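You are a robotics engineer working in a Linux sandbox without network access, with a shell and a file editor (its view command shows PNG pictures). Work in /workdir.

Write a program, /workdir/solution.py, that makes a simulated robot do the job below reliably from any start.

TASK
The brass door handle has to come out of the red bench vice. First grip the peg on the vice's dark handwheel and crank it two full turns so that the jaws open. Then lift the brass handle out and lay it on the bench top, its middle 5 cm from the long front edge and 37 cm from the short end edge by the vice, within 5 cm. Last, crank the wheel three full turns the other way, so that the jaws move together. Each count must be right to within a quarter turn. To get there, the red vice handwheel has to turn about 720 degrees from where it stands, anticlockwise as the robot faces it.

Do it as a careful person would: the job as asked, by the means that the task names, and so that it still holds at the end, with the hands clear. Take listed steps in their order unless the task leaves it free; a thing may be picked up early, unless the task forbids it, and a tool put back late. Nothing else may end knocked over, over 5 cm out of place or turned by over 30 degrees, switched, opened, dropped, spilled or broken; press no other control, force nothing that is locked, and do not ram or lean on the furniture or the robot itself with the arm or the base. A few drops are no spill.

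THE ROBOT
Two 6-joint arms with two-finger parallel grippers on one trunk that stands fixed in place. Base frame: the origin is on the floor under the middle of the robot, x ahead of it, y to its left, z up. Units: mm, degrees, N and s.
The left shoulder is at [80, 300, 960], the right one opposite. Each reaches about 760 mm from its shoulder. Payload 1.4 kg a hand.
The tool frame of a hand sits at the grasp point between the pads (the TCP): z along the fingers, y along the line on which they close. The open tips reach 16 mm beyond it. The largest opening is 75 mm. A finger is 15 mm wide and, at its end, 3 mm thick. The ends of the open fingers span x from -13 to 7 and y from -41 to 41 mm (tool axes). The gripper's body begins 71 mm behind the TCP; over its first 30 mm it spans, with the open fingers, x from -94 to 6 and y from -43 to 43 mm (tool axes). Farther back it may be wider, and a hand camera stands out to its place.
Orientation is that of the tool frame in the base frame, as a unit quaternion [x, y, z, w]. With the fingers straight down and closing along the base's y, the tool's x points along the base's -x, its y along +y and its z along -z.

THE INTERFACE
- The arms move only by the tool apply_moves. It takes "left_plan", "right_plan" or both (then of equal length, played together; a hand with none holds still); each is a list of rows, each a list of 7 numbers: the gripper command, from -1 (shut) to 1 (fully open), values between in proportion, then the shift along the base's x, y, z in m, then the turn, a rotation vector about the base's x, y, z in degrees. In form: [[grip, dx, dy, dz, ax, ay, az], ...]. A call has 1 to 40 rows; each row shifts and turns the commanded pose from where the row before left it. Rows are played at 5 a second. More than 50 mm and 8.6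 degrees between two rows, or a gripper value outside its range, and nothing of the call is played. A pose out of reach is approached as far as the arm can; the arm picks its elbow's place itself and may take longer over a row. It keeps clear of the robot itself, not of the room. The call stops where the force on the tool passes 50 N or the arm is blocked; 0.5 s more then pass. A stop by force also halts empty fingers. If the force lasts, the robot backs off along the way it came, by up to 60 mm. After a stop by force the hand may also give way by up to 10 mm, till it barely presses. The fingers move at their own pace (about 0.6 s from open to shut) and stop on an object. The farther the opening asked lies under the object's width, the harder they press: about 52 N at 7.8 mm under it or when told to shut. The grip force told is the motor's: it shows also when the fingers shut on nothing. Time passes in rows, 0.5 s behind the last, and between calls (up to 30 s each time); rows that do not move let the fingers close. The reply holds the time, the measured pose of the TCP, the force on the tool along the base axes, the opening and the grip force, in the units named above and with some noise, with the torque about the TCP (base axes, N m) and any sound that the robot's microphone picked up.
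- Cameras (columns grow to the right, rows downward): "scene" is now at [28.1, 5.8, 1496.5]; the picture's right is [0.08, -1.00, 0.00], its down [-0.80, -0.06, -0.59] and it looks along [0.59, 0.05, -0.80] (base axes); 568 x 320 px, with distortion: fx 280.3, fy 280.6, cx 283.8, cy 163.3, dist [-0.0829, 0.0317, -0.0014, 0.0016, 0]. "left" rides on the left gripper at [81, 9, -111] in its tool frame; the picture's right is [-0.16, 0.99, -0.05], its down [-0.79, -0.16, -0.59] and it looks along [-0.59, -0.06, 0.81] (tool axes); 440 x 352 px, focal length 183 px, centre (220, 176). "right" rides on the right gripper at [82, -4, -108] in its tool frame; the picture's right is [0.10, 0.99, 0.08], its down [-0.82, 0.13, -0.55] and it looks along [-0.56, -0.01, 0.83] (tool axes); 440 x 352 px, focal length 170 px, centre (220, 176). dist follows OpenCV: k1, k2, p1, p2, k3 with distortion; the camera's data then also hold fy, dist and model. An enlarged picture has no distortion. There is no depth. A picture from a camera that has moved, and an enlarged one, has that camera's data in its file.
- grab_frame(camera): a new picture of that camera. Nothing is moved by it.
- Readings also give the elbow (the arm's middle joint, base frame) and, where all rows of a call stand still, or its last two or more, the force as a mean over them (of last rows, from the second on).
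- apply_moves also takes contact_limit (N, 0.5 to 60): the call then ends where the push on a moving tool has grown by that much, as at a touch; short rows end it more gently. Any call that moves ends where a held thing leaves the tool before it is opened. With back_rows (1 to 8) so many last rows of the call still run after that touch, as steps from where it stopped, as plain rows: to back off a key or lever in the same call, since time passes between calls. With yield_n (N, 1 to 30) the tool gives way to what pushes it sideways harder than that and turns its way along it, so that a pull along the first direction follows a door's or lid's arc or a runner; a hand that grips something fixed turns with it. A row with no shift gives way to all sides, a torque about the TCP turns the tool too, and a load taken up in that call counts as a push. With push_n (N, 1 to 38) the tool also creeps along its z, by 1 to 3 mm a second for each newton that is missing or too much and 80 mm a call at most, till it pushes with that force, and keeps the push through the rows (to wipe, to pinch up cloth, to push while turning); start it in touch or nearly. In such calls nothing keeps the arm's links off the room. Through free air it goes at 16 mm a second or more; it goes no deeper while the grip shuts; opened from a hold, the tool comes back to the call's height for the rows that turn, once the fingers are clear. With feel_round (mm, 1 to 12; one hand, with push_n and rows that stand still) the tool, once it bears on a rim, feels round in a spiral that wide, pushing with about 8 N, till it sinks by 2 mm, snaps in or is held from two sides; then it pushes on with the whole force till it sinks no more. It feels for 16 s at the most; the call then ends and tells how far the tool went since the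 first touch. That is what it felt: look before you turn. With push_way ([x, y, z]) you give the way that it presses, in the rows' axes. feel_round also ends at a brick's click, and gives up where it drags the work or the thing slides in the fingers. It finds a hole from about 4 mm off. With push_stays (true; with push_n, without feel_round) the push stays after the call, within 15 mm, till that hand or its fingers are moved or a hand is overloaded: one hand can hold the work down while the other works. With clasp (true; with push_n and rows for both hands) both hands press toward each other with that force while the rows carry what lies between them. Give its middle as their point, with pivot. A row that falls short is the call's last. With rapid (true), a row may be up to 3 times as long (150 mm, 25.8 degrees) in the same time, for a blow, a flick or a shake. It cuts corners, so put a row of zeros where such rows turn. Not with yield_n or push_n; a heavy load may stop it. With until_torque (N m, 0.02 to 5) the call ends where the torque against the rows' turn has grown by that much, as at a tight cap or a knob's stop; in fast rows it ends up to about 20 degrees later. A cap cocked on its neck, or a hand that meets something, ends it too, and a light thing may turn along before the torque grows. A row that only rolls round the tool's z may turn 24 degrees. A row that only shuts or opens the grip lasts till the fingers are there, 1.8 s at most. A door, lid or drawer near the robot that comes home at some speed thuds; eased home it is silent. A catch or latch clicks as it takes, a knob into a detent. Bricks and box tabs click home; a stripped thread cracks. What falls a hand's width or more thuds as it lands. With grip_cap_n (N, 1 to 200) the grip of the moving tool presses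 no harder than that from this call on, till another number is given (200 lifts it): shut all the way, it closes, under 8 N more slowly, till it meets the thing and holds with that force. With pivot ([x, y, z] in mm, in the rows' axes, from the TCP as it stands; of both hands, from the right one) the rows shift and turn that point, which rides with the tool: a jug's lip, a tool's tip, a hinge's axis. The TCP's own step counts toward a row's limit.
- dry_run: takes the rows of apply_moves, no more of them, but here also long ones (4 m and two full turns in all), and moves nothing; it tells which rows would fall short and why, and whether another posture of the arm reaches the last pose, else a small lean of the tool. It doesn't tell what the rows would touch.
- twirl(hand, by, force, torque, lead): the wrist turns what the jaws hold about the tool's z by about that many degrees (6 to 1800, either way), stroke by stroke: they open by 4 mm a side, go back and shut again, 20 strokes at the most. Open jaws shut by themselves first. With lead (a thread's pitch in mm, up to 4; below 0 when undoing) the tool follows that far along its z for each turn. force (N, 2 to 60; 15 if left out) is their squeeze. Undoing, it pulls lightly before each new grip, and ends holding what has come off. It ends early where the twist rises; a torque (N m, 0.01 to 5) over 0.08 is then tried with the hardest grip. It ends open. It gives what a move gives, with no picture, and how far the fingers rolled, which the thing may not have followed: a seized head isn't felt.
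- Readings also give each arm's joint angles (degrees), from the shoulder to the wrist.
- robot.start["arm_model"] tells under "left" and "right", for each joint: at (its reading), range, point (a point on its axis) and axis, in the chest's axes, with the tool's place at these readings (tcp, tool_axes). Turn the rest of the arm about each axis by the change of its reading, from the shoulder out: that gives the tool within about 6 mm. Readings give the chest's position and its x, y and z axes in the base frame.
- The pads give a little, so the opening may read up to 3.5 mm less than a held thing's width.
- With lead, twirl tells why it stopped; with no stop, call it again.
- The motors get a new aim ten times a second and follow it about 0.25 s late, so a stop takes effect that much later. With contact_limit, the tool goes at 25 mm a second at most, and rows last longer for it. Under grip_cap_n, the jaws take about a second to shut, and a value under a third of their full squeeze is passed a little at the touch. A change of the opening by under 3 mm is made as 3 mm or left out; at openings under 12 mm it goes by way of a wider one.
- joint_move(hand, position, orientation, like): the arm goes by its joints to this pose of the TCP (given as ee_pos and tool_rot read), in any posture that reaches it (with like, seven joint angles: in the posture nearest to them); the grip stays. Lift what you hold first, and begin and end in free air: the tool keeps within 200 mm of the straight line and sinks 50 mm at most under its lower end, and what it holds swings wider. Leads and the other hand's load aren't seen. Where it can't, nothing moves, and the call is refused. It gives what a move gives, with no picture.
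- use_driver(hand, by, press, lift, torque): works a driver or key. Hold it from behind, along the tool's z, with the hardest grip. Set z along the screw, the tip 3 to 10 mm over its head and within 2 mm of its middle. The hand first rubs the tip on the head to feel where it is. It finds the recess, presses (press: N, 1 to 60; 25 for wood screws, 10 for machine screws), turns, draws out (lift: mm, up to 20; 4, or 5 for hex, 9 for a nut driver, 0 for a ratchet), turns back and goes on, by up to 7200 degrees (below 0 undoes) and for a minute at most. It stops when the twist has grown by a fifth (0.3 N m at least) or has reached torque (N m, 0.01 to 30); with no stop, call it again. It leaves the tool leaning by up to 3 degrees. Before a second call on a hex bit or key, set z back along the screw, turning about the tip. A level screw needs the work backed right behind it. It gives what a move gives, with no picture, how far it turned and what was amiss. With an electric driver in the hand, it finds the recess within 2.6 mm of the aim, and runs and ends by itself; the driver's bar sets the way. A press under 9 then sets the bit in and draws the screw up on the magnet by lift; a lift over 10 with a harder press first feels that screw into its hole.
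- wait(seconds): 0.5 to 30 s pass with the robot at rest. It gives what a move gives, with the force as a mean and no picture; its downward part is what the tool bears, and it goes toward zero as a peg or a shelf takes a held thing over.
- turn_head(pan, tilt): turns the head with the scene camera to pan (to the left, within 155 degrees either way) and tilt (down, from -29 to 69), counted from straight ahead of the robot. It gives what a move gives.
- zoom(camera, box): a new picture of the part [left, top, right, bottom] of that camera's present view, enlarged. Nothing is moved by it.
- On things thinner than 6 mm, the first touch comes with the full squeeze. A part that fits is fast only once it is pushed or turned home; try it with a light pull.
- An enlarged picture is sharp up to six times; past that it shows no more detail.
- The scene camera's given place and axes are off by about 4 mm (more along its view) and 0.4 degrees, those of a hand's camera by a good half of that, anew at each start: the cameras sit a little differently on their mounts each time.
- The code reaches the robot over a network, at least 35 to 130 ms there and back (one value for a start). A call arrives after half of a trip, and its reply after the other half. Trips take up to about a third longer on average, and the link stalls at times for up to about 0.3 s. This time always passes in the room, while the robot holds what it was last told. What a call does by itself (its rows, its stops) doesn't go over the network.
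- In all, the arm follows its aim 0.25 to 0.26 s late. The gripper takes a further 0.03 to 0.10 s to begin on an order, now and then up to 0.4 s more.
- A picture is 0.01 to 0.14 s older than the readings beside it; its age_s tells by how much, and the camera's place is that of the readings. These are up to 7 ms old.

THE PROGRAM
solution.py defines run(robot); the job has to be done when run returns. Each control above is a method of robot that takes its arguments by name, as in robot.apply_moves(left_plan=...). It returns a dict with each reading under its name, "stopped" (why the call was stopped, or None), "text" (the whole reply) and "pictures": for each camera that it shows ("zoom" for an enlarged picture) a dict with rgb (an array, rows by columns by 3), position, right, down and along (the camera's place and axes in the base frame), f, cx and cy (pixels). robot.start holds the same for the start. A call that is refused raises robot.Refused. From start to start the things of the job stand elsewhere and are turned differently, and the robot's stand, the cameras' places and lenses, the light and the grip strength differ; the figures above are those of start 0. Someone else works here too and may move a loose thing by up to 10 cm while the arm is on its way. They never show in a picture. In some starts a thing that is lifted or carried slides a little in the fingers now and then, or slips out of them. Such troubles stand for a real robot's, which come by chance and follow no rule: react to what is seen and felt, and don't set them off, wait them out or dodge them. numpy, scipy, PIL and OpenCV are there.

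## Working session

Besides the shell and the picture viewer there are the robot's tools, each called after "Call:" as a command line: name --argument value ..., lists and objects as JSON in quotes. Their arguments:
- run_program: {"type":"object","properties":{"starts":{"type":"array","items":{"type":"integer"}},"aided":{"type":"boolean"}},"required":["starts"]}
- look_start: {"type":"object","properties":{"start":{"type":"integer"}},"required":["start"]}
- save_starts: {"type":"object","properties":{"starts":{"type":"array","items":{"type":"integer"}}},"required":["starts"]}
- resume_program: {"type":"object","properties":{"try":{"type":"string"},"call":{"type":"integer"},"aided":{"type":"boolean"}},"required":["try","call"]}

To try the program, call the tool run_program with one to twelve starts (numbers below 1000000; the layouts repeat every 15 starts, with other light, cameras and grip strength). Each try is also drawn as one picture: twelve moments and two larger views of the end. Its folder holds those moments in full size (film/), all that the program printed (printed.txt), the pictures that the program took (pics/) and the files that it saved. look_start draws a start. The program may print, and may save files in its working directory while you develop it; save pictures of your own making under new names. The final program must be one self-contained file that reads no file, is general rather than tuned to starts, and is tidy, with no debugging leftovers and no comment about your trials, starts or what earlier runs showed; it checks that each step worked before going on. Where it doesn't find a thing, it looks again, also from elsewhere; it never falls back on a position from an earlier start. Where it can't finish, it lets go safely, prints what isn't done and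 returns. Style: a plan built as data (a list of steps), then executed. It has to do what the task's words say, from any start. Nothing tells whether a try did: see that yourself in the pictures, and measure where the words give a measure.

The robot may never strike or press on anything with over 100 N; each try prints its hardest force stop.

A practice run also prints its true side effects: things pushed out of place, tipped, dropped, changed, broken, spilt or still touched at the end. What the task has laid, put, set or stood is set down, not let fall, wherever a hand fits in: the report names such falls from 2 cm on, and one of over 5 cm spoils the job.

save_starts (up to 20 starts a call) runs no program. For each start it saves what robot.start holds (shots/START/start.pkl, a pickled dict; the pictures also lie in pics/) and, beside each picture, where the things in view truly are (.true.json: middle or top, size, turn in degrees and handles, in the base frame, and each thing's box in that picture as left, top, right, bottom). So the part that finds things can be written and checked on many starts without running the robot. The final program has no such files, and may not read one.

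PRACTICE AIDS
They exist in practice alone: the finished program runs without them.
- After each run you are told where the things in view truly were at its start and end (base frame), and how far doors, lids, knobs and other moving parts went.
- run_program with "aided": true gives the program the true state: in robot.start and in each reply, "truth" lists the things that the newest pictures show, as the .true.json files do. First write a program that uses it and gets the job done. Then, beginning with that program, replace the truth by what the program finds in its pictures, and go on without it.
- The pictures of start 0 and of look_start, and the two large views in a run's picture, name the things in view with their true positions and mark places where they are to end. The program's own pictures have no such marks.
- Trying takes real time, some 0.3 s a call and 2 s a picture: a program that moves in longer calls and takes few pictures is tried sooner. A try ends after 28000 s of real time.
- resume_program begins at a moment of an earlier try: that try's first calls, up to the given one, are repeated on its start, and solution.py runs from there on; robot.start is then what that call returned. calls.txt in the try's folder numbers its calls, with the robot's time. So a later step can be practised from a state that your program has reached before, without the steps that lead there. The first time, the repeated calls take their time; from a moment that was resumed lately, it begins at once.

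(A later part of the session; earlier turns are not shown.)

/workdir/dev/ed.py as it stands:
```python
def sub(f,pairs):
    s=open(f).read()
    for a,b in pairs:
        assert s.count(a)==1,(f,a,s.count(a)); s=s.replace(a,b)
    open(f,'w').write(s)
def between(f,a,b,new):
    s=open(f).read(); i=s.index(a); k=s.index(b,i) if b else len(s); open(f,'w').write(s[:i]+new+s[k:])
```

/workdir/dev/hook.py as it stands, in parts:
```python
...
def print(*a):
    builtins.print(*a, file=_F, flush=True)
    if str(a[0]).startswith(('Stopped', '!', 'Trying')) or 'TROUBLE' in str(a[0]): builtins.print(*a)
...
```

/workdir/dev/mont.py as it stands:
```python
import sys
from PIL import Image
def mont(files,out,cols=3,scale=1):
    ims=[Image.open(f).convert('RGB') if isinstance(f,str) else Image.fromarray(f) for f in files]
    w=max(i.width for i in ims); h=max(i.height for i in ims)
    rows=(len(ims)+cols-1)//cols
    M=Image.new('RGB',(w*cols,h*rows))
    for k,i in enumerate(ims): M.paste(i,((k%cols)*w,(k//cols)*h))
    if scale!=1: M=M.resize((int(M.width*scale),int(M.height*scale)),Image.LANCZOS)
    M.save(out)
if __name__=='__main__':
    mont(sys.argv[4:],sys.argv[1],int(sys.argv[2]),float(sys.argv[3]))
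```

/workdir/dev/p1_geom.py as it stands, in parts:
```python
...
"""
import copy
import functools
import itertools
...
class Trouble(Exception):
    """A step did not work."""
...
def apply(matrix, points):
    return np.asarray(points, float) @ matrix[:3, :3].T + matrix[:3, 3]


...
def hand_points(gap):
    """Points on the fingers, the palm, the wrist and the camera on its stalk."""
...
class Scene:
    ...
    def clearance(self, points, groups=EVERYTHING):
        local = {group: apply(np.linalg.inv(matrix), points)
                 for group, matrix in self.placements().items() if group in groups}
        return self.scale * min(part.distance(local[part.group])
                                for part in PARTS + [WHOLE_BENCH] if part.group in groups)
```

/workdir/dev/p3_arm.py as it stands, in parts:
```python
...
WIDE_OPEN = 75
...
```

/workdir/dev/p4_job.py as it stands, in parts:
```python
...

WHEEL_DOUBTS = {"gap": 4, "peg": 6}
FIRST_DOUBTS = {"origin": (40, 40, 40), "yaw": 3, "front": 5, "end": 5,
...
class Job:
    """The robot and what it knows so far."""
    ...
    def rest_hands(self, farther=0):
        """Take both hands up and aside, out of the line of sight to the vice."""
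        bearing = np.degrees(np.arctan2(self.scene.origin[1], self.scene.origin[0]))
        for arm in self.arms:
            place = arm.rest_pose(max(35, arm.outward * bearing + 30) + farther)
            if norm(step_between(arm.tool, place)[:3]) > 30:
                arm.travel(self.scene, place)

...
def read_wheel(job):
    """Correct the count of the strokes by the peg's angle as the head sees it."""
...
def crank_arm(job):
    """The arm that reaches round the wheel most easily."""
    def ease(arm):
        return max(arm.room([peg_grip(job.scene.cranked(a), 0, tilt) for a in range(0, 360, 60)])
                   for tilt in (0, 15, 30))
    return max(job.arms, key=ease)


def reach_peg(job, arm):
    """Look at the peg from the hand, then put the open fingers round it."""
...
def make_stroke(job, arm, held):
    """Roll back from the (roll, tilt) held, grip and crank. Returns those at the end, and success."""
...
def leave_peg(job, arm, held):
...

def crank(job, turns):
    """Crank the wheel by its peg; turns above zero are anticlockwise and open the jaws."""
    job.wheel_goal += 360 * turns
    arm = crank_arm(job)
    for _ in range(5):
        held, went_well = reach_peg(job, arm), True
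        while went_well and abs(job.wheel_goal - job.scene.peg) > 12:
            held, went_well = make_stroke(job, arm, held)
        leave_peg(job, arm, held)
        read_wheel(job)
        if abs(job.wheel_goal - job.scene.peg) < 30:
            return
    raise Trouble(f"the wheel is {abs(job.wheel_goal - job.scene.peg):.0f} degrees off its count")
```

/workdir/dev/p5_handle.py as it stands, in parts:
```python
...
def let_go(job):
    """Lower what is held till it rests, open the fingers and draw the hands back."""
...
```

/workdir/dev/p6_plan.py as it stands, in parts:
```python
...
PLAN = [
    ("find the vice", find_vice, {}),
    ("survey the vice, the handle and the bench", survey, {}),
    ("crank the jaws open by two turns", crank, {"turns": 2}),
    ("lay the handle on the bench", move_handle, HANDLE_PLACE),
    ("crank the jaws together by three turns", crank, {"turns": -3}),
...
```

```bash
cd /workdir && cat dev/p5_handle.py dev/p6_plan.py dev/hook.py dev/mk.sh
```

```text
# ---------------------------------------------------------------- the handle
# In the vice the handle lies under the jaws' pads and only its ends stick out.
# It is taken by a foot, moved to the middle of the gap and lifted between the pads.

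FOOT_SECTION = np.array([(y * side, z) for y, z in ((HALF_WIDTH, -HALF_HEIGHT), (12, HALF_HEIGHT))
                         for side in (-1, 1)])
BAR_SECTION = np.array(list(itertools.product((-12, 12), (5, HALF_HEIGHT))))
FOOT_SLANTS = (0, 46, 53, 90, 127, 134, 180, 226, 233, 270, 307, 314)   # across faces or diagonals
SPARE = 18          # how much wider than the handle the fingers open
CARRY_HEIGHT = JAW_TOP + HALF_HEIGHT + 22


@dataclass(eq=False)
class Carry:
    """One way to take the handle to its place. Poses of the handle are in the vice frame."""

    along: float        # where on the handle the fingers are
    grip: np.ndarray    # the tool's pose in the handle's frame
    width: float
    merit: float
    arm: Arm = None
    landing: np.ndarray = None

    def tool(self, scene, handle):
        return scene.to_base(handle @ self.grip)

    def tipped(self, handle, dip, roll=0):
        """The handle turned about the grip: its far end dipped, and rolled along its length."""
        pivot = apply(handle, self.along * X)
        return pose(pivot) @ turned((roll, -np.sign(self.along) * dip, 0)) @ pose(-pivot) @ handle


def handle_grips(handle):
    """Grips from above that close across the handle: slanted round it and leaning along it."""
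    holds = [(along, FOOT_SECTION, slant, 12, 0 if slant % 90 else -8)
             for along in (-FOOT_AT, FOOT_AT) for slant in FOOT_SLANTS]
    holds += [(0, BAR_SECTION, slant, depth, 12 + depth - abs(wrap(4 * slant)) / 10)
              for slant in range(0, 360, 15) for depth in (12, 4)]
    for (along, section, slant, depth, merit), lean, flip in itertools.product(
            holds, range(-60, 61, 5), (-1, 1)):
        axes = rotation(slant * X) @ rotation(lean * Y) @ np.column_stack([-flip * X, flip * Y, -Z])
        if handle[2, :3] @ axes[:, 2] < -0.3 and (along or lean % 15 == 0):
            grip = pose((along, *section.mean(axis=0)), axes) @ pose((3, 0, depth - 16))
            yield Carry(along, grip, np.ptp(section @ axes[1:, 1]), merit - abs(lean) / 10)


def levelled(handle, point, yaw=0):
    """The handle level at that point, with the same face up."""
    roll = Rotation.from_matrix(handle[:3, :3]).as_euler("ZYX", degrees=True)[2]
    return pose(point) @ turned(yaw * Z) @ turned(90 * round(roll / 90) * X)


def at_carry_height(handle):
    return raised(handle, CARRY_HEIGHT - handle[2, 3])


def between_jaws(scene):
    x, y, z = apply(scene.handle, np.outer(HandleSearch.STATIONS, X)).T
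    return np.any((abs(x) < 55) & (-scene.gap - 5 < y) & (y < 5) & (z < JAW_TOP))


def way_up(scene, carry, bias=0):
    """The handle's poses as it is lifted. The gripped end enters between the pads first."""
    x, y, z = scene.handle[:3, 3]
    if not between_jaws(scene):
        return [raised(scene.handle, 30), raised(scene.handle, max(CARRY_HEIGHT - z, 40))]
    yaw = np.degrees(np.arctan2(scene.handle[1, 0], scene.handle[0, 0]))
    centred = nudge(scene.handle, np.r_[0, bias - scene.gap / 2 - y, 0, 0, 0, -yaw])
    way = [carry.tipped(raised(centred, up), dip) for up, dip in ((10, 6), (28, 10), (48, 10))]
    return way + [at_carry_height(levelled(centred, centred[:3, 3]))]


def landings(scene, carry, goal):
    """Poses in which to set the handle down, tipped a little to keep the hand off the bench."""
    for yaw in (0, -20, 20):
        handle = levelled(scene.handle, goal, yaw)
        _, forward, up = (handle @ carry.grip)[:3, 2]
        yield carry.tipped(raised(handle, 5), 2, -np.degrees(np.arctan2(forward, -up)) / 4.5), abs(yaw)


def plan_carry(job, goal):
    """The arm, grip and landing with the most room to take the handle to the goal."""
    scene, options = job.scene, []
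    for carry in handle_grips(scene.handle):
        hand, tool = hand_points(round(carry.width + SPARE)), carry.tool(scene, scene.handle)
        shut = hand_points(round(carry.width))
        clear = min(scene.clearance(apply(tool, hand), VICE),
                    scene.clearance(apply(tool, hand), ("bench",)) + 10)
        if clear < 4:
            continue
        tools = [drawn_back(tool, 70), tool] + [carry.tool(scene, h) for h in way_up(scene, carry)]
        clear = min(clear, *(scene.clearance(apply(t, shut), VICE) for t in (drawn_back(tool, 30), *tools[:4])))
        for landing, askew in landings(scene, carry, goal):
            last = carry.tool(scene, landing)
            least = min(clear, scene.clearance(apply(last, hand), VICE),
                        scene.clearance(apply(last, shut[shut[:, 2] < -30]), ("bench",)) + 6)
            if least > 4:
                stops = tools + [carry.tool(scene, at_carry_height(landing)), last]
                merit = carry.merit + 2 * min(least, 17) - askew
                options += [(replace(carry, merit=merit, arm=arm, landing=landing), stops) for arm in job.arms]
    best, best_merit = None, -np.inf
    for carry, stops in sorted(options, key=lambda option: -option[0].merit):
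        if carry.merit + 20 <= best_merit:
            break
        room = min(carry.arm.room(stops), 20)
        if room > 4 and carry.merit + room > best_merit:
            best, best_merit = carry, carry.merit + room
    if best is None:
        raise Trouble("no arm can take the handle to its place")
    return best


def find_handle(job):
    """Seek the handle where it was last, then all round."""
    for reach, height in ((18, 260), (270, 440)):
        for view in job.looks(job.scene.point("handle"), height):
            _, (view,) = refine(job.scene, [view], {}, FIXTURES)
            scene = seek_handle(view, job.scene, reach)
            if scene is not None:
                job.scene = scene
                return view
    raise Trouble("the handle is not in sight")


def grip_handle(job, carry):
    arm, tool = carry.arm, carry.tool(job.scene, job.scene.handle)
    point = job.scene.point("handle", 0.5 * carry.along * X)
    groups = (*VICE, "handle") if norm(tool[:3, 3] - job.scene.origin) < 130 else ("handle",)
    calibrate(job, arm, [drawn_back(tool, 70), drawn_back(tool, 100)], groups, point,
              {"handle": (4, 3, 1, 3, 2, 2)})
    tool = carry.tool(job.scene, job.scene.handle)
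    arm.opening = carry.width + SPARE
    for short in (40, 0):
        arm.move([drawn_back(tool, short)], 50)
        if arm.settle(drawn_back(tool, short), 2.5, 3) > 9:
            raise Mishap("the hand did not get to the handle")
    arm.set_fingers(0, 4)
    if arm.gap < 8 or abs(arm.gap - carry.width * job.scene.scale) > (5 if carry.along else 16):
        raise Mishap("the fingers did not get a good hold of the handle")
    job.carry = carry


def carry_to(job, handle, speed=50, within=3, tries=3):
    """Bring the held handle to that pose; return how far it stays off."""
    carry, arm = job.carry, job.carry.arm
    tool = carry.tool(job.scene, handle)
    miss = arm.settle(tool, within, tries * arm.move([tool], speed))
    if arm.gap < 8:
        job.carry = None
        job.scene = replace(job.scene, handle=job.scene.to_vice(arm.tool) @ np.linalg.inv(carry.grip))
        raise Mishap("the handle slipped out of the fingers")
    return miss


def lift_handle(job):
    """Lift the handle clear; if it catches under a pad, lower it and try a little to the side."""
    arm = job.carry.arm
    for bias in (0, 5, -5):
        first, *others = way_up(job.scene, job.carry, bias)
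        carry_to(job, first, 40, 2.5, 7)
        trim = arm.trim
        for handle in others:
            if carry_to(job, handle) > 8 and arm.reply[f"{arm.side}_force"][2] < -9:
                arm.trim = trim
                break
        else:
            return
    raise Mishap("the handle catches in the vice")


def lay_handle(job):
    landing = job.carry.landing
    carry_to(job, at_carry_height(landing), 90, 8, 2)
    if carry_to(job, raised(landing, 20), 70, 4, 2) > 60:
        raise Mishap("something is in the handle's way")
    job.carry.arm.relax()
    carry_to(job, landing, 35, tries=0)
    let_go(job)


def let_go(job):
    """Lower what is held till it rests, open the fingers and draw the hands back."""
    if job.carry:
        carry, arm = job.carry, job.carry.arm
        for _ in range(20):     # the soft arm hangs below its command till the load is taken off
            if arm.reading[2, 3] - arm.aim[2, 3] > 8:
                break
            arm.play([np.r_[-5 * Z, 0, 0, 0]] * 2)
        job.scene = replace(job.scene, handle=job.scene.to_vice(arm.tool) @ np.linalg.inv(carry.grip))
        job.carry = None
    for arm in job.arms:
        if arm.opening < WIDE_OPEN - 2:
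            arm.relax()
            arm.set_fingers(max(arm.opening, arm.gap + 12))
            arm.move([drawn_back(arm.tool, 25), raised(drawn_back(arm.tool, 60), 15)], 40)


def move_handle(job, from_front, from_end):
    """Lay the handle on the bench, its middle that far from the two edges, unless it lies there."""
    scene = job.scene
    goal = np.array([scene.end + from_end / scene.scale, scene.front + from_front / scene.scale,
                     BENCH_TOP + HALF_HEIGHT])
    for attempts_left in range(6, -1, -1):
        find_handle(job)
        off = norm(job.scene.handle[:3, 3] - goal)
        if job.laid and off < 30:
            return
        if not attempts_left:
            raise Trouble(f"the handle is {off:.0f} mm from its place")
        try:
            job.laid = False
            grip_handle(job, plan_carry(job, goal))
            lift_handle(job)
            lay_handle(job)
            job.laid = True
        except Mishap as mishap:
            print(f"Trying again: {mishap}")
            let_go(job)


# ------------------------------------------------------------------ the plan

HANDLE_PLACE = {"from_front": 50, "from_end": 370}
PLAN = [
    ("find the vice", find_vice, {}),
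    ("survey the vice, the handle and the bench", survey, {}),
    ("crank the jaws open by two turns", crank, {"turns": 2}),
    ("lay the handle on the bench", move_handle, HANDLE_PLACE),
    ("crank the jaws together by three turns", crank, {"turns": -3}),
    ("see that the handle still lies in its place", move_handle, HANDLE_PLACE),
]


def run(robot):
    job = Job(robot)
    for number, (name, step, arguments) in enumerate(PLAN):
        try:
            step(job, **arguments)
        except (Trouble, robot.Refused) as trouble:
            print(f"Stopped: {trouble}. Not done: " + "; ".join(entry[0] for entry in PLAN[number:]))
            return
        print(f"Done: {name}")


# ===== DEV HOOK =====
import pickle, time as _time
from PIL import Image as _Image
np.set_printoptions(precision=1, suppress=True, linewidth=200)
_LOG = []
_JOB = []
def _draw(view, scene):
    o = Outline(view, scene, set(EVERYTHING) - ({'bench'} if view.on_hand else set())); w = o.match(3); d = norm(o.targets - o.pixels, axis=1)
    im = view.rgb.copy(); im[view.free == 0] = im[view.free == 0] * 0.7
    for p, ok in zip(o.pixels, (d < 1.6) & (w > .15)): cv2.circle(im, (int(p[0] + .5), int(p[1] + .5)), 1, (0, 255, 0) if ok else (0, 128, 255), -1)
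    return im
def _sc(s):
    return f"o{s.origin} yaw {s.yaw:.1f} s {s.scale:.3f} gap {s.gap:.1f} peg {s.peg:.0f} fe {s.front:.0f} {s.end:.0f} h{step_between(np.eye(4), s.handle)} hb{s.point('handle')}"
def _wrap(name):
    f = globals()[name]
    def g(job, *a, **k):
        t = _time.process_time()
        try:
            r = f(job, *a, **k)
        except Trouble as e:
            print(f"<{name}> TROUBLE {e}"); raise
        print(f"<{name}> cpu {_time.process_time() - t:.1f}", _sc(job.scene) if job.scene else None, r if isinstance(r, (bool, np.bool_, float, str)) else '')
        if isinstance(r, View):
            print('   err', r.error, 'agree', [round(float(agreement(r, job.scene, (g,))), 2) for g in EVERYTHING])
            _Image.fromarray(_draw(r, job.scene)).save(f'fit{len(_LOG):02d}.png')
        if isinstance(r, Carry): print('   carry', r.arm.side, r.along, round(r.width), round(r.merit), r.grip[:3, 2] * 100, r.grip[:3, 0] * 100)
        _LOG.append((name, dict(job.scene.__dict__) if job.scene else None, [(a.error, a.trim, a.aim, a.opening) for a in job.arms], _N[0]))
        return r
    globals()[name] = g
    for i, e in enumerate(PLAN):
        if e[1] is f: PLAN[i] = (e[0], g, e[2])
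for _n in "find_vice survey read_wheel calibrate make_stroke crank grip_handle lift_handle lay_handle see_handle find_handle plan_carry let_go".split():
    if _n in globals(): _wrap(_n)
_play = Arm.play
def _play2(self, steps, **o):
    r = _play(self, steps, **o)
    R = self.reply
    print(f"  #{_N[0]} {self.side[0]} t{R['t']:.0f} n{len(steps)} p{self.tool[:3,3]} lag{step_between(self.reading, self.aim)} F{np.array(R[self.side+'_force'])} M{np.array(R[self.side+'_moment'])*100} gap {self.gap} q{self.angles.round()}", '' if r else ('STOP', R['stopped'], R['text'][:200]))
    return r
Arm.play = _play2
_N = [0]
_PICS = []
class _Spy:
    def __init__(s, r): s.r = r; s.start = r.start; s.Refused = r.Refused
    def __getattr__(s, n):
        def f(**k):
            _N[0] += 1
            r = getattr(s.r, n)(**k)
            if r.get('pictures'): _PICS.append((_N[0], r['pictures'], r.get('truth'), [(a.reading, a.gap, a.error) for a in _JOB[0].arms]))
            return r
        return f
_init = Job.__init__
def _init2(self, robot):
    _init(self, robot); _JOB.append(self)
Job.__init__ = _init2
import builtins
_F = open('log.txt', 'w')
def print(*a):
    builtins.print(*a, file=_F, flush=True)
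    if str(a[0]).startswith(('Stopped', '!', 'Trying')) or 'TROUBLE' in str(a[0]): builtins.print(*a)
_run = run
def run(robot):
    try: _run(_Spy(robot))
    except Exception:
        import traceback; print('! CRASH', traceback.format_exc()[-500:])
    finally: pickle.dump((_LOG, _PICS, robot.start), open('out.pkl', 'wb'))
#!/bin/bash
# usage: mk.sh [hook.py ...]
cd /workdir/dev; cat p[0-9]_*.py "$@" > ../solution.py; python3 -m py_compile ../solution.py && wc -l ../solution.py; rm -rf ../__pycache__
```

```bash
cd /workdir/dev && cat ed.py lg.sh lib.py && cat ../runs/013_start5/log.txt | cut -c1-210 | sed -n 1,60p
```

```text
def sub(f,pairs):
    s=open(f).read()
    for a,b in pairs:
        assert s.count(a)==1,(f,a,s.count(a)); s=s.replace(a,b)
    open(f,'w').write(s)
def between(f,a,b,new):
    s=open(f).read(); i=s.index(a); k=s.index(b,i) if b else len(s); open(f,'w').write(s[:i]+new+s[k:])
#!/bin/bash
# handle part of a log
sed -n '/Done: crank the jaws open/,/Done: lay/p' /workdir/runs/$1/log.txt | sed -E 's/ +/ /g; s/\[ /[/g; s/cpu.*fe -?[0-9]+ -?[0-9]+//; s/ q\[[^]]*\]//' | cut -c1-${2:-200}
import pickle,glob,sys,time
from mont import mont
exec(''.join(open(f).read() for f in sorted(glob.glob('/workdir/dev/p[0-9]_*.py'))))
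np.set_printoptions(precision=1,suppress=True,linewidth=200)
def draw(view,scene,groups=EVERYTHING):
    o=Outline(view,scene,set(groups)-({'bench'} if view.on_hand else set())); w=o.match(3); d=norm(o.targets-o.pixels,axis=1)
    im=view.rgb.copy(); im[view.free==0]//=2
    for p,ok in zip(o.pixels,(d<1.6)&(w>.15)): cv2.circle(im,(int(p[0]+.5),int(p[1]+.5)),1,(0,255,0) if ok else (0,128,255),-1)
    return im
def true_scene(tr):
    T={t['name']:t for t in tr}; W=T['red vice handwheel']; a=unit(W['axis'])
    s=T['brass door handle']['size'][0]/200; yaw=np.degrees(np.arctan2(-a[1],-a[0]))-90
    gap=W['now']/60+1.5
    return Scene(np.array(W['pivot'])-a*s*(93.5+gap),yaw,s,gap,W['now']-1710,-84,-170)
class R: pass
def load(d,k=-1):
    LOG,PICS,start=pickle.load(open(f'/workdir/runs/{d}/out.pkl','rb'))
    r=R(); r.start=start; j=Job(r); j.scene=Scene(**LOG[k][1])
    for a,(e,t,aim,op) in zip(j.arms,LOG[k][2]): a.error=e
    return j,LOG,PICS
<find_vice> cpu 0.8 o[684.6 119.7 957.3] yaw -96.1 s 1.000 gap 31.8 peg 27 fe -86 -168 h[  0. -18.  10.   0.   0.   0.] hb[666.7 121.6 967.3] 
Done: find the vice
  #4 l t5 n12 p[ 313.   511.5 1045.3] lag[-0.   0.4  3.8  0.2 -0.7 -0.2] F[-0.5  0.2 -4. ] M[ 4. -6.  1.] gap 74.9 q[-40.  -4.  95.  59.  90.   0.] 
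  #5 r t8 n11 p[ 331.  -487.5 1043.3] lag[-0.8 -1.7  5.8 -0.3 -0.8 -0.4] F[ 1.9 -2.8  0.7] M[4. 1. 8.] gap 74.9 q[-35.  -4.  96.  59.  90.  -0.] 
<survey> cpu 0.4 o[686.  119.8 959. ] yaw -96.3 s 1.000 gap 32.0 peg 28 fe -85 -169 h[ -0.2 -21.1  10.   -0.4   0.8   0.8] hb[665.  122.3 969. ] 
Done: survey the vice, the handle and the bench
  #7 l t12 n18 p[427.3 113.  970.8] lag[ 1.5 -2.   1.6  0.3 -0.6 -0.1] F[-2.3  2.2  0. ] M[ 0. 11. -1.] gap 74.9 q[ 38.  -4. 142. -30. 120.  10.] 
<calibrate> cpu 0.7 o[702.8 121.1 946.4] yaw -96.3 s 1.022 gap 32.3 peg 29 fe -85 -169 h[ -0.1 -21.3  10.   -0.8   1.4   1.4] hb[681.1 123.6 956.6] 
   err [-9.   3.8 -1.  -0.6 -2.   1.1] agree [0.2, 0.97, 0.84, 0.59, 0.79]
  #10 l t18 n13 p[471.5 113.  972. ] lag[ 0.8  1.3 -3.5  0.7  0.2 -0.2] F[-0.6 -1.4  4.1] M[ 2. 12.  8.] gap 74.9 q[  40.   27.  140.  -75.  123. -104.] 
  #11 l t18 n1 p[472.2 114.2 968.9] lag[ 0.7  1.1 -3.3  0.7  0.3 -0.3] F[ 0.2 -0.3  1.9] M[-1.  7.  5.] gap 74.9 q[  40.   28.  140.  -76.  123. -104.] 
  #12 l t20 n8 p[525.8 110.2 969.1] lag[ 3.  -1.  -3.5  0.9  0.7  0. ] F[-4.3  2.8  2.3] M[-6. -4.  6.] gap 74.9 q[  35.   34.  129.  -70.  118. -104.] 
  #13 l t21 n2 p[526.1 109.6 966.7] lag[ 2.1 -1.5  1.8 -0.2 -0.2  0. ] F[-0.8  0.5 -0.1] M[-3. -3.  1.] gap 74.9 q[  35.   33.  129.  -69.  118. -104.] 
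  #14 l t22 n1 p[526.7 108.6 969.2] lag[ 3.1 -1.6  0.7  0.1  0.   0.2] F[-3.1  2.2  0.8] M[ 3. -1.  3.] gap 74.9 q[  35.   33.  128.  -70.  118. -104.] 
  #15 l t24 n3 p[527.1 107.9 968.2] lag[ 2.7 -0.9  1.7 -0.1 -0.3  0.1] F[-2.8  0.6 -0.3] M[  2. -12. -10.] gap 20.2 q[  35.   33.  128.  -69.  118. -104.] 
  #16 l t30 n25 p[529.5 170.1 924.1] lag[ 2.6  1.8  0.1 -3.2  0.5  1.1] F[-1.4 -1.6  4. ] M[ 59. -14.   0.] gap 19.8 q[ 12.  32. 140. -80.  94.  72.] 
  #17 l t31 n3 p[530.  170.9 925.5] lag[ 2.1  1.  -1.3 -0.3  0.1  0.5] F[-1.6  0.9  1.9] M[ 6.  1. -4.] gap 74.9 q[ 12.  33. 140. -81.  94.  74.] 
<make_stroke> cpu 0.1 o[702.8 121.1 946.4] yaw -96.3 s 1.022 gap 35.2 peg 205 fe -85 -169 h[ -0.1 -21.3  10.   -0.8   1.4   1.4] hb[681.1 123.6 956.6] 
  #18 l t36 n20 p[532.  187.1 925.8] lag[ 1.5 -2.5  0.8  0.3 -0.4 -0.2] F[-2.8  2.6  3. ] M[-4.  5. -5.] gap 74.9 q[ 24.  34. 137. -78. 107. -75.] 
  #19 l t36 n1 p[532.8 186.  926. ] lag[ 2.  -3.4  1.2  0.4 -0.2 -0.2] F[-2.3  1.9  1.7] M[-1.  6. -1.] gap 74.9 q[ 24.  34. 136. -79. 106. -75.] 
  #20 l t38 n3 p[533.4 185.1 925.1] lag[ 1.4 -2.5  2.1  0.1 -0.4 -0.2] F[-0.5  1.9  0.4] M[  3. -18.  -2.] gap 19.8 q[ 24.  34. 136. -78. 107. -75.] 
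  #21 l t44 n26 p[519.8  87.3 952.3] lag[ 0.9  9.2 14.6 -4.1 -0.6  2.2] F[ 8.8 -5.  -4.6] M[ 47. -49. -26.] gap 19.8 q[ 25.  32. 136. -74. 106. 102.] 
  #22 l t45 n3 p[520.4  95.4 963.7] lag[ 0.3  1.1  3.2 -0.4 -0.4  0.5] F[ 1.7 -1.  -0.2] M[ 7.  4. -6.] gap 74.9 q[ 25.  30. 136. -74. 107. 106.] 
<make_stroke> cpu 0.1 o[702.8 121.1 946.4] yaw -96.3 s 1.022 gap 38.2 peg 382 fe -85 -169 h[ -0.1 -21.3  10.   -0.8   1.4   1.4] hb[681.1 123.6 956.6] 
  #23 l t52 n28 p[518.8 109.3 966.7] lag[ 1.6 -1.9 -2.4  0.5 -0.   0.1] F[-3.9  4.2  2.9] M[-3.  2. -6.] gap 74.9 q[  40.   41.  121.  -75.  137. -109.] 
  #24 l t52 n1 p[519.8 108.5 962. ] lag[ 1.8 -2.7  0.3  0.2 -0.1  0.2] F[-2.   1.7  2.6] M[-1.  6. -1.] gap 74.9 q[  40.   42.  120.  -76.  137. -110.] 
  #25 l t54 n3 p[520.  109.4 957. ] lag[ 1.6 -3.6  5.3 -0.9 -1.3 -0.3] F[-1.6  2.8  1.7] M[8. 5. 8.] gap 19.5 q[  40.   42.  120.  -74.  137. -110.] 
  #26 l t60 n26 p[520.  166.5 931.8] lag[ 4.5  6.8 -5.3 -2.4  2.4  2.4] F[-2.5  0.3  3.9] M[52. -6. -9.] gap 19.5 q[  5.  30. 138. -73.  71.  72.] 
  #27 l t62 n3 p[522.8 171.8 931. ] lag[ 1.7  1.5 -4.5 -0.2  0.8  0.6] F[-0.6  0.2  1.3] M[  2. -13.  -5.] gap 74.9 q[  5.  30. 138. -72.  72.  75.] 
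<make_stroke> cpu 0.1 o[702.8 121.1 946.4] yaw -96.3 s 1.022 gap 41.2 peg 563 fe -85 -169 h[ -0.1 -21.3  10.   -0.8   1.4   1.4] hb[681.1 123.6 956.6] 
  #28 l t66 n21 p[528.1 188.7 932.1] lag[-0.5 -2.6 -3.6  0.8  0.2 -0.7] F[0.4 0.7 3.1] M[-3.  5.  7.] gap 74.9 q[ 24.  33. 138. -79. 108. -77.] 
  #29 l t67 n1 p[527.7 186.9 928.2] lag[-0.5 -2.9 -2.6  0.7  0.4 -0.7] F[-1.1  0.6  3.7] M[2. 8. 7.] gap 74.9 q[ 24.  34. 138. -79. 107. -78.] 
  #30 l t69 n3 p[528.3 187.7 934.4] lag[-1.1 -3.7 -8.8  0.8  1.6 -1. ] F[ 0.6 -0.3  0.6] M[-5.  2.  5.] gap 19.5 q[ 24.  34. 138. -81. 108. -78.] 
  #31 l t74 n26 p[513.7  87.6 953.2] lag[ 1.  10.3 15.3 -4.  -1.2  2.5] F[10.4 -6.  -7.6] M[ 41. -91. -11.] gap 20.2 q[ 26.  31. 137. -74. 106. 105.] 
  #32 l t76 n3 p[514.1  94.5 962. ] lag[ 0.6  3.4  6.5 -0.5 -0.8  0.8] F[ 2.7 -1.6 -2.3] M[ 4.  1. -3.] gap 74.9 q[ 25.  30. 138. -74. 107. 108.] 
<make_stroke> cpu 0.1 o[702.8 121.1 946.4] yaw -96.3 s 1.022 gap 44.2 peg 744 fe -85 -169 h[ -0.1 -21.3  10.   -0.8   1.4   1.4] hb[681.1 123.6 956.6] 
  #33 l t79 n10 p[455.3 104.6 960.9] lag[-1.7 -1.4  4.7 -0.1 -0.9  0.3] F[ 5.2 -0.3 -6.1] M[-4.  3. -8.] gap 74.9 q[ 29.  23. 152. -82. 111. 105.] 
  #34 l t83 n19 p[ 313.5  509.9 1048. ] lag[-0.   1.3  1.1  0.4  0.1 -0. ] F[-0.8 -3.8 -1.4] M[-4. -6.  4.] gap 74.9 q[-37.  -2.  93.  61.  92.   0.] 
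<read_wheel> cpu 0.2 o[702.8 121.1 946.4] yaw -96.3 s 1.022 gap 43.8 peg 722 fe -85 -169 h[ -0.1 -21.3  10.   -0.8   1.4   1.4] hb[681.1 123.6 956.6] 
<crank> cpu 1.3 o[702.8 121.1 946.4] yaw -96.3 s 1.022 gap 43.8 peg 722 fe -85 -169 h[ -0.1 -21.3  10.   -0.8   1.4   1.4] hb[681.1 123.6 956.6] 
Done: crank the jaws open by two turns
<find_handle> cpu 0.8 o[702.8 121.1 946.4] yaw -96.3 s 1.022 gap 43.8 peg 722 fe -85 -169 h[  0.2 -33.9  10.1  -1.5   0.6   0.3] hb[668.3 124.7 956.7] 
   err [ 0.9  0.9 -1.  -0.1 -0.3 -0.1] agree [0.93, 0.7, 0.9, 0.89, 0.82]
<plan_carry> cpu 2.2 o[702.8 121.1 946.4] yaw -96.3 s 1.022 gap 43.8 peg 722 fe -85 -169 h[  0.2 -33.9  10.1  -1.5   0.6   0.3] hb[668.3 124.7 956.7] 
   carry right 80 43 23 [-76.6  51.3 -38.7] [ 64.3  61.2 -46.1]
  #37 r t92 n24 p[618.6 -14.  989.4] lag[-0.3  2.3 -5.9 -0.3  0.3  0.5] F[ 0.  -0.1  0.6] M[ 0.  0. -9.] gap 74.9 q[ 24.  35.  85.  -5.  66. -69.] 
<calibrate> cpu 0.7 o[702.8 121.1 946.4] yaw -96.3 s 1.022 gap 43.8 peg 722 fe -85 -169 h[  0.4 -33.2  10.2  -1.1  -0.2   0.8] hb[669.  124.3 956.8] 
   err [11.  -1.8 -9.5 -4.7 -1.  -1.6] agree [0.5, 0.89, 0.0, 0.0, 0.92]
  #40 r t95 n3 p[637.4   5.1 977.1] lag[ 0.   4.2 -3.8  0.4  0.2  0.2] F[-7.8 -4.1 -0.4] M[-2. -4. -4.] gap 61.1 q[ 25.  39.  80.  -6.  63. -67.] 
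  #41 r t96 n1 p[636.3   9.5 973. ] lag[ 1.2  3.2 -2.7  0.2 -0.3  0.1] F[ 1.  -0.4  0.5] M[-2.  8. -5.] gap 61.1 q[ 25.  40.  80.  -7.  63. -66.] 
  #42 r t97 n4 p[660.3  38.9 961.3] lag[ 0.2  2.3 -7.  -0.3  0.6 -0.3] F[-6.1 -3.4  2.2] M[-2. -1.  4.] gap 61.1 q[ 27.  48.  68.  -5.  64. -65.] 
  #43 r t98 n1 p[661.   38.3 958.4] lag[-0.3  2.  -7.3 -0.5  0.6 -0.3] F[ 0.9  0.5 -0.2] M[0. 4. 2.] gap 61.1 q[ 27.  49.  68.  -4.  65. -65.] 
  #44 r t100 n4 p[660.9  38.6 957.9] lag[-0.2  1.7 -6.8 -0.3  0.6 -0.2] F[-2.9 -2.2  0.2] M[-3. -1.  5.] gap 42.9 q[ 27.  49.  68.  -4.  65. -65.] 
<grip_handle> cpu 0.8 o[702.8 121.1 946.4] yaw -96.3 s 1.022 gap 43.8 peg 722 fe -85 -169 h[  0.4 -33.2  10.2  -1.1  -0.2   0.8] hb[669.  124.3 956.8] 
  #45 r t101 n2 p[669.9  38.4 966.1] lag[ 1.1  0.8 -4.2 -0.6 -0.3 -0.1] F[-13.   -7.1  -1.5] M[ 9. -8.  3.] gap 42.9 q[ 28.  52.  56.  10.  68. -69.] 
  #46 r t101 n1 p[670.7  37.9 967.4] lag[ 1.  -0.  -3.9 -0.5 -0.2 -0.2] F[-5.  -1.6 -0.7] M[7. 4. 2.] gap 42.9 q[ 28.  52.  55.  10.  68. -70.] 
  #47 r t102 n2 p[669.3  35.7 976.2] lag[ 2.4  2.2  6.1  0.3 -1.2 -0.3] F[-5.2 -2.9 -2.3] M[0. 6. 1.] gap 42.9 q[ 28.  54.  46.  22.  70. -73.] 
  #48 r t103 n1 p[669.8  35.4 977.6] lag[ 3.1  3.4 13.2  1.1 -2.2 -0.2] F[10.3  5.2  0.4] M[-12.  15.   4.] gap 42.9 q[ 28.  55.  45.  23.  70. -73.] 
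  #49 r t104 n1 p[670.1  36.  977.2] lag[ 3.6  3.9 21.   1.7 -3.  -0.3] F[ 3.8  0.6 -1. ] M[-11.  12.   1.] gap 42.9 q[ 28.  55.  45.  22.  70. -73.] 
  #50 r t105 n1 p[671.   36.1 976.7] lag[ 3.2  4.5 29.2  2.1 -3.9 -0.2] F[-7.9 -4.  -4.9] M[-10.  -7.   2.] gap 42.9 q[ 28.  55.  46.  22.  70. -73.] 
```

```bash
cd /workdir/dev && python3 - <<'EOF'
from ed import *
between('p4_job.py','def crank(job, turns):',None,'''def crank(job, turns):
    """Crank the wheel by its peg; turns above zero are anticlockwise and open the jaws."""
    job.wheel_goal += 360 * turns
    arm = crank_arm(job)
    for attempts_left in reversed(range(ATTEMPTS + 1)):
        read_wheel(job)
        off = abs(job.wheel_goal - job.scene.peg)
        if off < 25:
            return
        if not attempts_left:
            raise Trouble(f"the wheel is {off:.0f} degrees off its count")
        try:
            held, went_well = reach_peg(job, arm), True
        except Mishap as mishap:
            print(f"Trying again: {mishap}")
            continue
        while went_well and abs(job.wheel_goal - job.scene.peg) > 12:
            held, went_well = make_stroke(job, arm, held)
        leave_peg(job, arm, held)


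''')
sub('p4_job.py',[('WHEEL_DOUBTS = {"gap"','ATTEMPTS = 6        # at each step\nWHEEL_DOUBTS = {"gap"')])
sub('p1_geom.py',[('import copy\n','import contextlib\nimport copy\n')])
between('p6_plan.py','def run(robot):',None,'''def stand_down(job):
    """Set down what is held and take the hands clear."""
    if job.scene is not None:
        with contextlib.suppress(Trouble, job.robot.Refused):
            let_go(job)
            job.rest_hands()


def run(robot):
    job = Job(robot)
    for number, (name, step, arguments) in enumerate(PLAN):
        try:
            step(job, **arguments)
        except (Trouble, robot.Refused) as trouble:
            stand_down(job)
            print(f"Stopped: {trouble}. Not done:", "; ".join(entry[0] for entry in PLAN[number:]))
            return
        print(f"Done: {name}")
''')
sub('p5_handle.py',[('''        if arm.opening < WIDE_OPEN - 2:
''','''        near = job.scene.clearance(apply(arm.tool, hand_points(WIDE_OPEN))) < 25
        if near or arm.opening < WIDE_OPEN - 2:
''')])
EOF
./mk.sh hook.py
```

```text
1351 ../solution.py
```

Call:
run_program --starts '[1,2,3]' --aided true

```text
start 1: the program ran to its end; ended at 233 s after 104 calls; force stops 0; side effects: none; picture: runs/014_start1/film.png
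truly, at the start (base frame, mm): red vice handwheel middle [619.0, -22.0, 942.0], turned to 1740.0 degrees (shut 0.0, open 3600.0); brass door handle middle [696.0, -99.0, 949.0], turned 42.0 degrees; screwdrivers drawer middle [254.0, -612.0, 744.0], slid to 0.0 (shut 0.0, open 340.0); spanners drawer middle [634.0, -266.0, 744.0], slid to 0.0 (shut 0.0, open 340.0); skate wheel middle [569.0, -583.0, 891.0], turned 120.0 degrees; second skate wheel bearing middle [569.0, -583.0, 906.0], slid to 0.0 (shut 0.0, open 7.0); skate wheel middle [663.0, -508.0, 891.0], turned 36.0 degrees; skate wheel bearing middle [663.0, -508.0, 906.0], slid to 0.0 (shut 0.0, open 7.0); red vice jaw middle [689.0, -91.0, 956.0], slid to 29.0 (shut 0.0, open 60.0)
truly, at the end (base frame, mm): red vice handwheel middle [623.0, -27.0, 942.0], turned to 1381.1 degrees (shut 0.0, open 3600.0); brass door handle middle [549.0, -233.0, 896.0], turned 45.0 degrees; main bench top [254.0, -995.0, 879.0], turned -138.0 degrees; second skate wheel bearing middle [569.0, -583.0, 906.0], slid to 0.0 (shut 0.0, open 7.0); skate wheel middle [569.0, -583.0, 891.0], turned 120.0 degrees; screwdrivers drawer middle [254.0, -612.0, 744.0], slid to 0.0 (shut 0.0, open 340.0); large bicycle sprocket middle [456.0, -771.0, 886.0], turned 42.0 degrees; small bicycle sprocket middle [376.0, -817.0, 886.0], turned 42.0 degrees; skate wheel bearing middle [663.0, -508.0, 906.0], slid to 0.0 (shut 0.0, open 7.0); skate wheel middle [663.0, -508.0, 891.0], turned 36.0 degrees; rechargeable cell middle [224.0, -880.0, 890.0], turned -138.0 degrees; alkaline cell middle [245.0, -904.0, 890.0], turned -138.0 degrees
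truly, parts that move: red vice handwheel turns from 0 (shut) to 3600 (open) degrees: 1740 at the start, 1381.1 to 2458.7 on the way, 1381.1 at the end; screwdrivers drawer slides from 0 (shut) to 340 (open) mm: 0 at the start, 0 to 0 on the way, 0 at the end; spanners drawer slides from 0 (shut) to 340 (open) mm: 0 at the start, 0 to 0 on the way, 0 at the end; second skate wheel bearing slides from 0 (shut) to 7 (open) mm: 0 at the start, 0 to 0 on the way, 0 at the end; skate wheel bearing slides from 0 (shut) to 7 (open) mm: 0 at the start, 0 to 0 on the way, 0 at the end; red vice jaw slides from 0 (shut) to 60 (open) mm: 29 at the start, 23 to 41 on the way, 23 at the end

start 2: the program ran to its end; ended at 253 s after 120 calls; force stops 0; side effects: none; picture: runs/014_start2/film.png
truly, at the start (base frame, mm): red vice handwheel middle [648.0, 2.0, 943.0], turned to 1740.0 degrees (shut 0.0, open 3600.0); brass door handle middle [725.0, -72.0, 951.0], turned 44.0 degrees; main bench top [308.0, -980.0, 881.0], turned -136.0 degrees; screwdrivers drawer middle [297.0, -598.0, 746.0], slid to 0.0 (shut 0.0, open 340.0); skate wheel middle [615.0, -544.0, 893.0], turned 33.0 degrees; second skate wheel bearing middle [615.0, -544.0, 908.0], slid to 0.0 (shut 0.0, open 7.0); spanners drawer middle [669.0, -241.0, 746.0], slid to 0.0 (shut 0.0, open 340.0); skate wheel middle [697.0, -483.0, 893.0], turned 54.0 degrees; skate wheel bearing middle [697.0, -483.0, 908.0], slid to 0.0 (shut 0.0, open 7.0)
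truly, at the end (base frame, mm): red vice handwheel middle [652.0, -3.0, 943.0], turned to 1379.8 degrees (shut 0.0, open 3600.0); brass door handle middle [582.0, -211.0, 898.0], turned 49.0 degrees; main bench top [308.0, -980.0, 881.0], turned -136.0 degrees; screwdrivers drawer middle [297.0, -598.0, 746.0], slid to 0.0 (shut 0.0, open 340.0); second skate wheel bearing middle [615.0, -544.0, 908.0], slid to 0.0 (shut 0.0, open 7.0); skate wheel middle [615.0, -544.0, 893.0], turned 33.0 degrees; large bicycle sprocket middle [504.0, -751.0, 888.0], turned 44.0 degrees; small bicycle sprocket middle [425.0, -799.0, 888.0], turned 44.0 degrees; rechargeable cell middle [274.0, -866.0, 892.0], turned -136.0 degrees; skate wheel bearing middle [697.0, -483.0, 908.0], slid to 0.0 (shut 0.0, open 7.0); skate wheel middle [697.0, -483.0, 893.0], turned 54.0 degrees; alkaline cell middle [296.0, -889.0, 892.0], turned -136.0 degrees; cell tray middle [260.0, -902.0, 888.0], turned -136.0 degrees; rechargeable cell middle [224.0, -914.0, 892.0], turned -136.0 degrees
truly, parts that move: red vice handwheel turns from 0 (shut) to 3600 (open) degrees: 1740 at the start, 1379.8 to 2463 on the way, 1379.8 at the end; screwdrivers drawer slides from 0 (shut) to 340 (open) mm: 0 at the start, 0 to 0 on the way, 0 at the end; second skate wheel bearing slides from 0 (shut) to 7 (open) mm: 0 at the start, 0 to 0 on the way, 0 at the end; spanners drawer slides from 0 (shut) to 340 (open) mm: 0 at the start, 0 to 0 on the way, 0 at the end; skate wheel bearing slides from 0 (shut) to 7 (open) mm: 0 at the start, 0 to 0 on the way, 0 at the end; red vice jaw slides from 0 (shut) to 60 (open) mm: 29 at the start, 23 to 41 on the way, 23 at the end

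start 3: the program ran to its end; ended at 243 s after 112 calls; force stops 0; side effects: none; picture: runs/014_start3/film.png
truly, at the start (base frame, mm): red vice handwheel middle [597.0, 74.0, 962.0], turned to 1740.0 degrees (shut 0.0, open 3600.0); brass door handle middle [683.0, 7.0, 970.0], turned 50.0 degrees; main bench top [350.0, -957.0, 899.0], turned -131.0 degrees; screwdrivers drawer middle [301.0, -569.0, 761.0], slid to 0.0 (shut 0.0, open 347.0); spanners drawer middle [643.0, -170.0, 761.0], slid to 0.0 (shut 0.0, open 347.0); red vice jaw middle [676.0, 13.0, 977.0], slid to 29.6 (shut 0.0, open 61.0); skate wheel middle [629.0, -502.0, 911.0], turned 114.0 degrees; second skate wheel bearing middle [629.0, -502.0, 926.0], slid to 0.0 (shut 0.0, open 7.0)
truly, at the end (base frame, mm): red vice handwheel middle [602.0, 70.0, 963.0], turned to 1380.9 degrees (shut 0.0, open 3600.0); brass door handle middle [565.0, -152.0, 914.0], turned 46.0 degrees; main bench top [350.0, -957.0, 899.0], turned -131.0 degrees; screwdrivers drawer middle [301.0, -569.0, 761.0], slid to 0.0 (shut 0.0, open 347.0); large bicycle sprocket middle [526.0, -705.0, 906.0], turned 49.0 degrees; skate wheel middle [629.0, -502.0, 911.0], turned 114.0 degrees; small bicycle sprocket middle [451.0, -761.0, 906.0], turned 49.0 degrees; rechargeable cell middle [304.0, -844.0, 910.0], turned -131.0 degrees; alkaline cell middle [329.0, -865.0, 910.0], turned -131.0 degrees; skate wheel bearing middle [710.0, -430.0, 926.0], slid to 0.0 (shut 0.0, open 7.0); skate wheel middle [710.0, -430.0, 911.0], turned 104.0 degrees; cell tray middle [293.0, -882.0, 906.0], turned -131.0 degrees; rechargeable cell middle [258.0, -898.0, 910.0], turned -131.0 degrees
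truly, parts that move: red vice handwheel turns from 0 (shut) to 3600 (open) degrees: 1740 at the start, 1380.9 to 2459.9 on the way, 1380.9 at the end; screwdrivers drawer slides from 0 (shut) to 347 (open) mm: 0 at the start, 0 to 0 on the way, 0 at the end; spanners drawer slides from 0 (shut) to 347 (open) mm: 0 at the start, 0 to 0 on the way, 0 at the end; red vice jaw slides from 0 (shut) to 61 (open) mm: 29.6 at the start, 23.5 to 41.8 on the way, 23.5 at the end; second skate wheel bearing slides from 0 (shut) to 7 (open) mm: 0 at the start, 0 to 0 on the way, 0 at the end; skate wheel bearing slides from 0 (shut) to 7 (open) mm: 0 at the start, 0 to 0 on the way, 0 at the end
```

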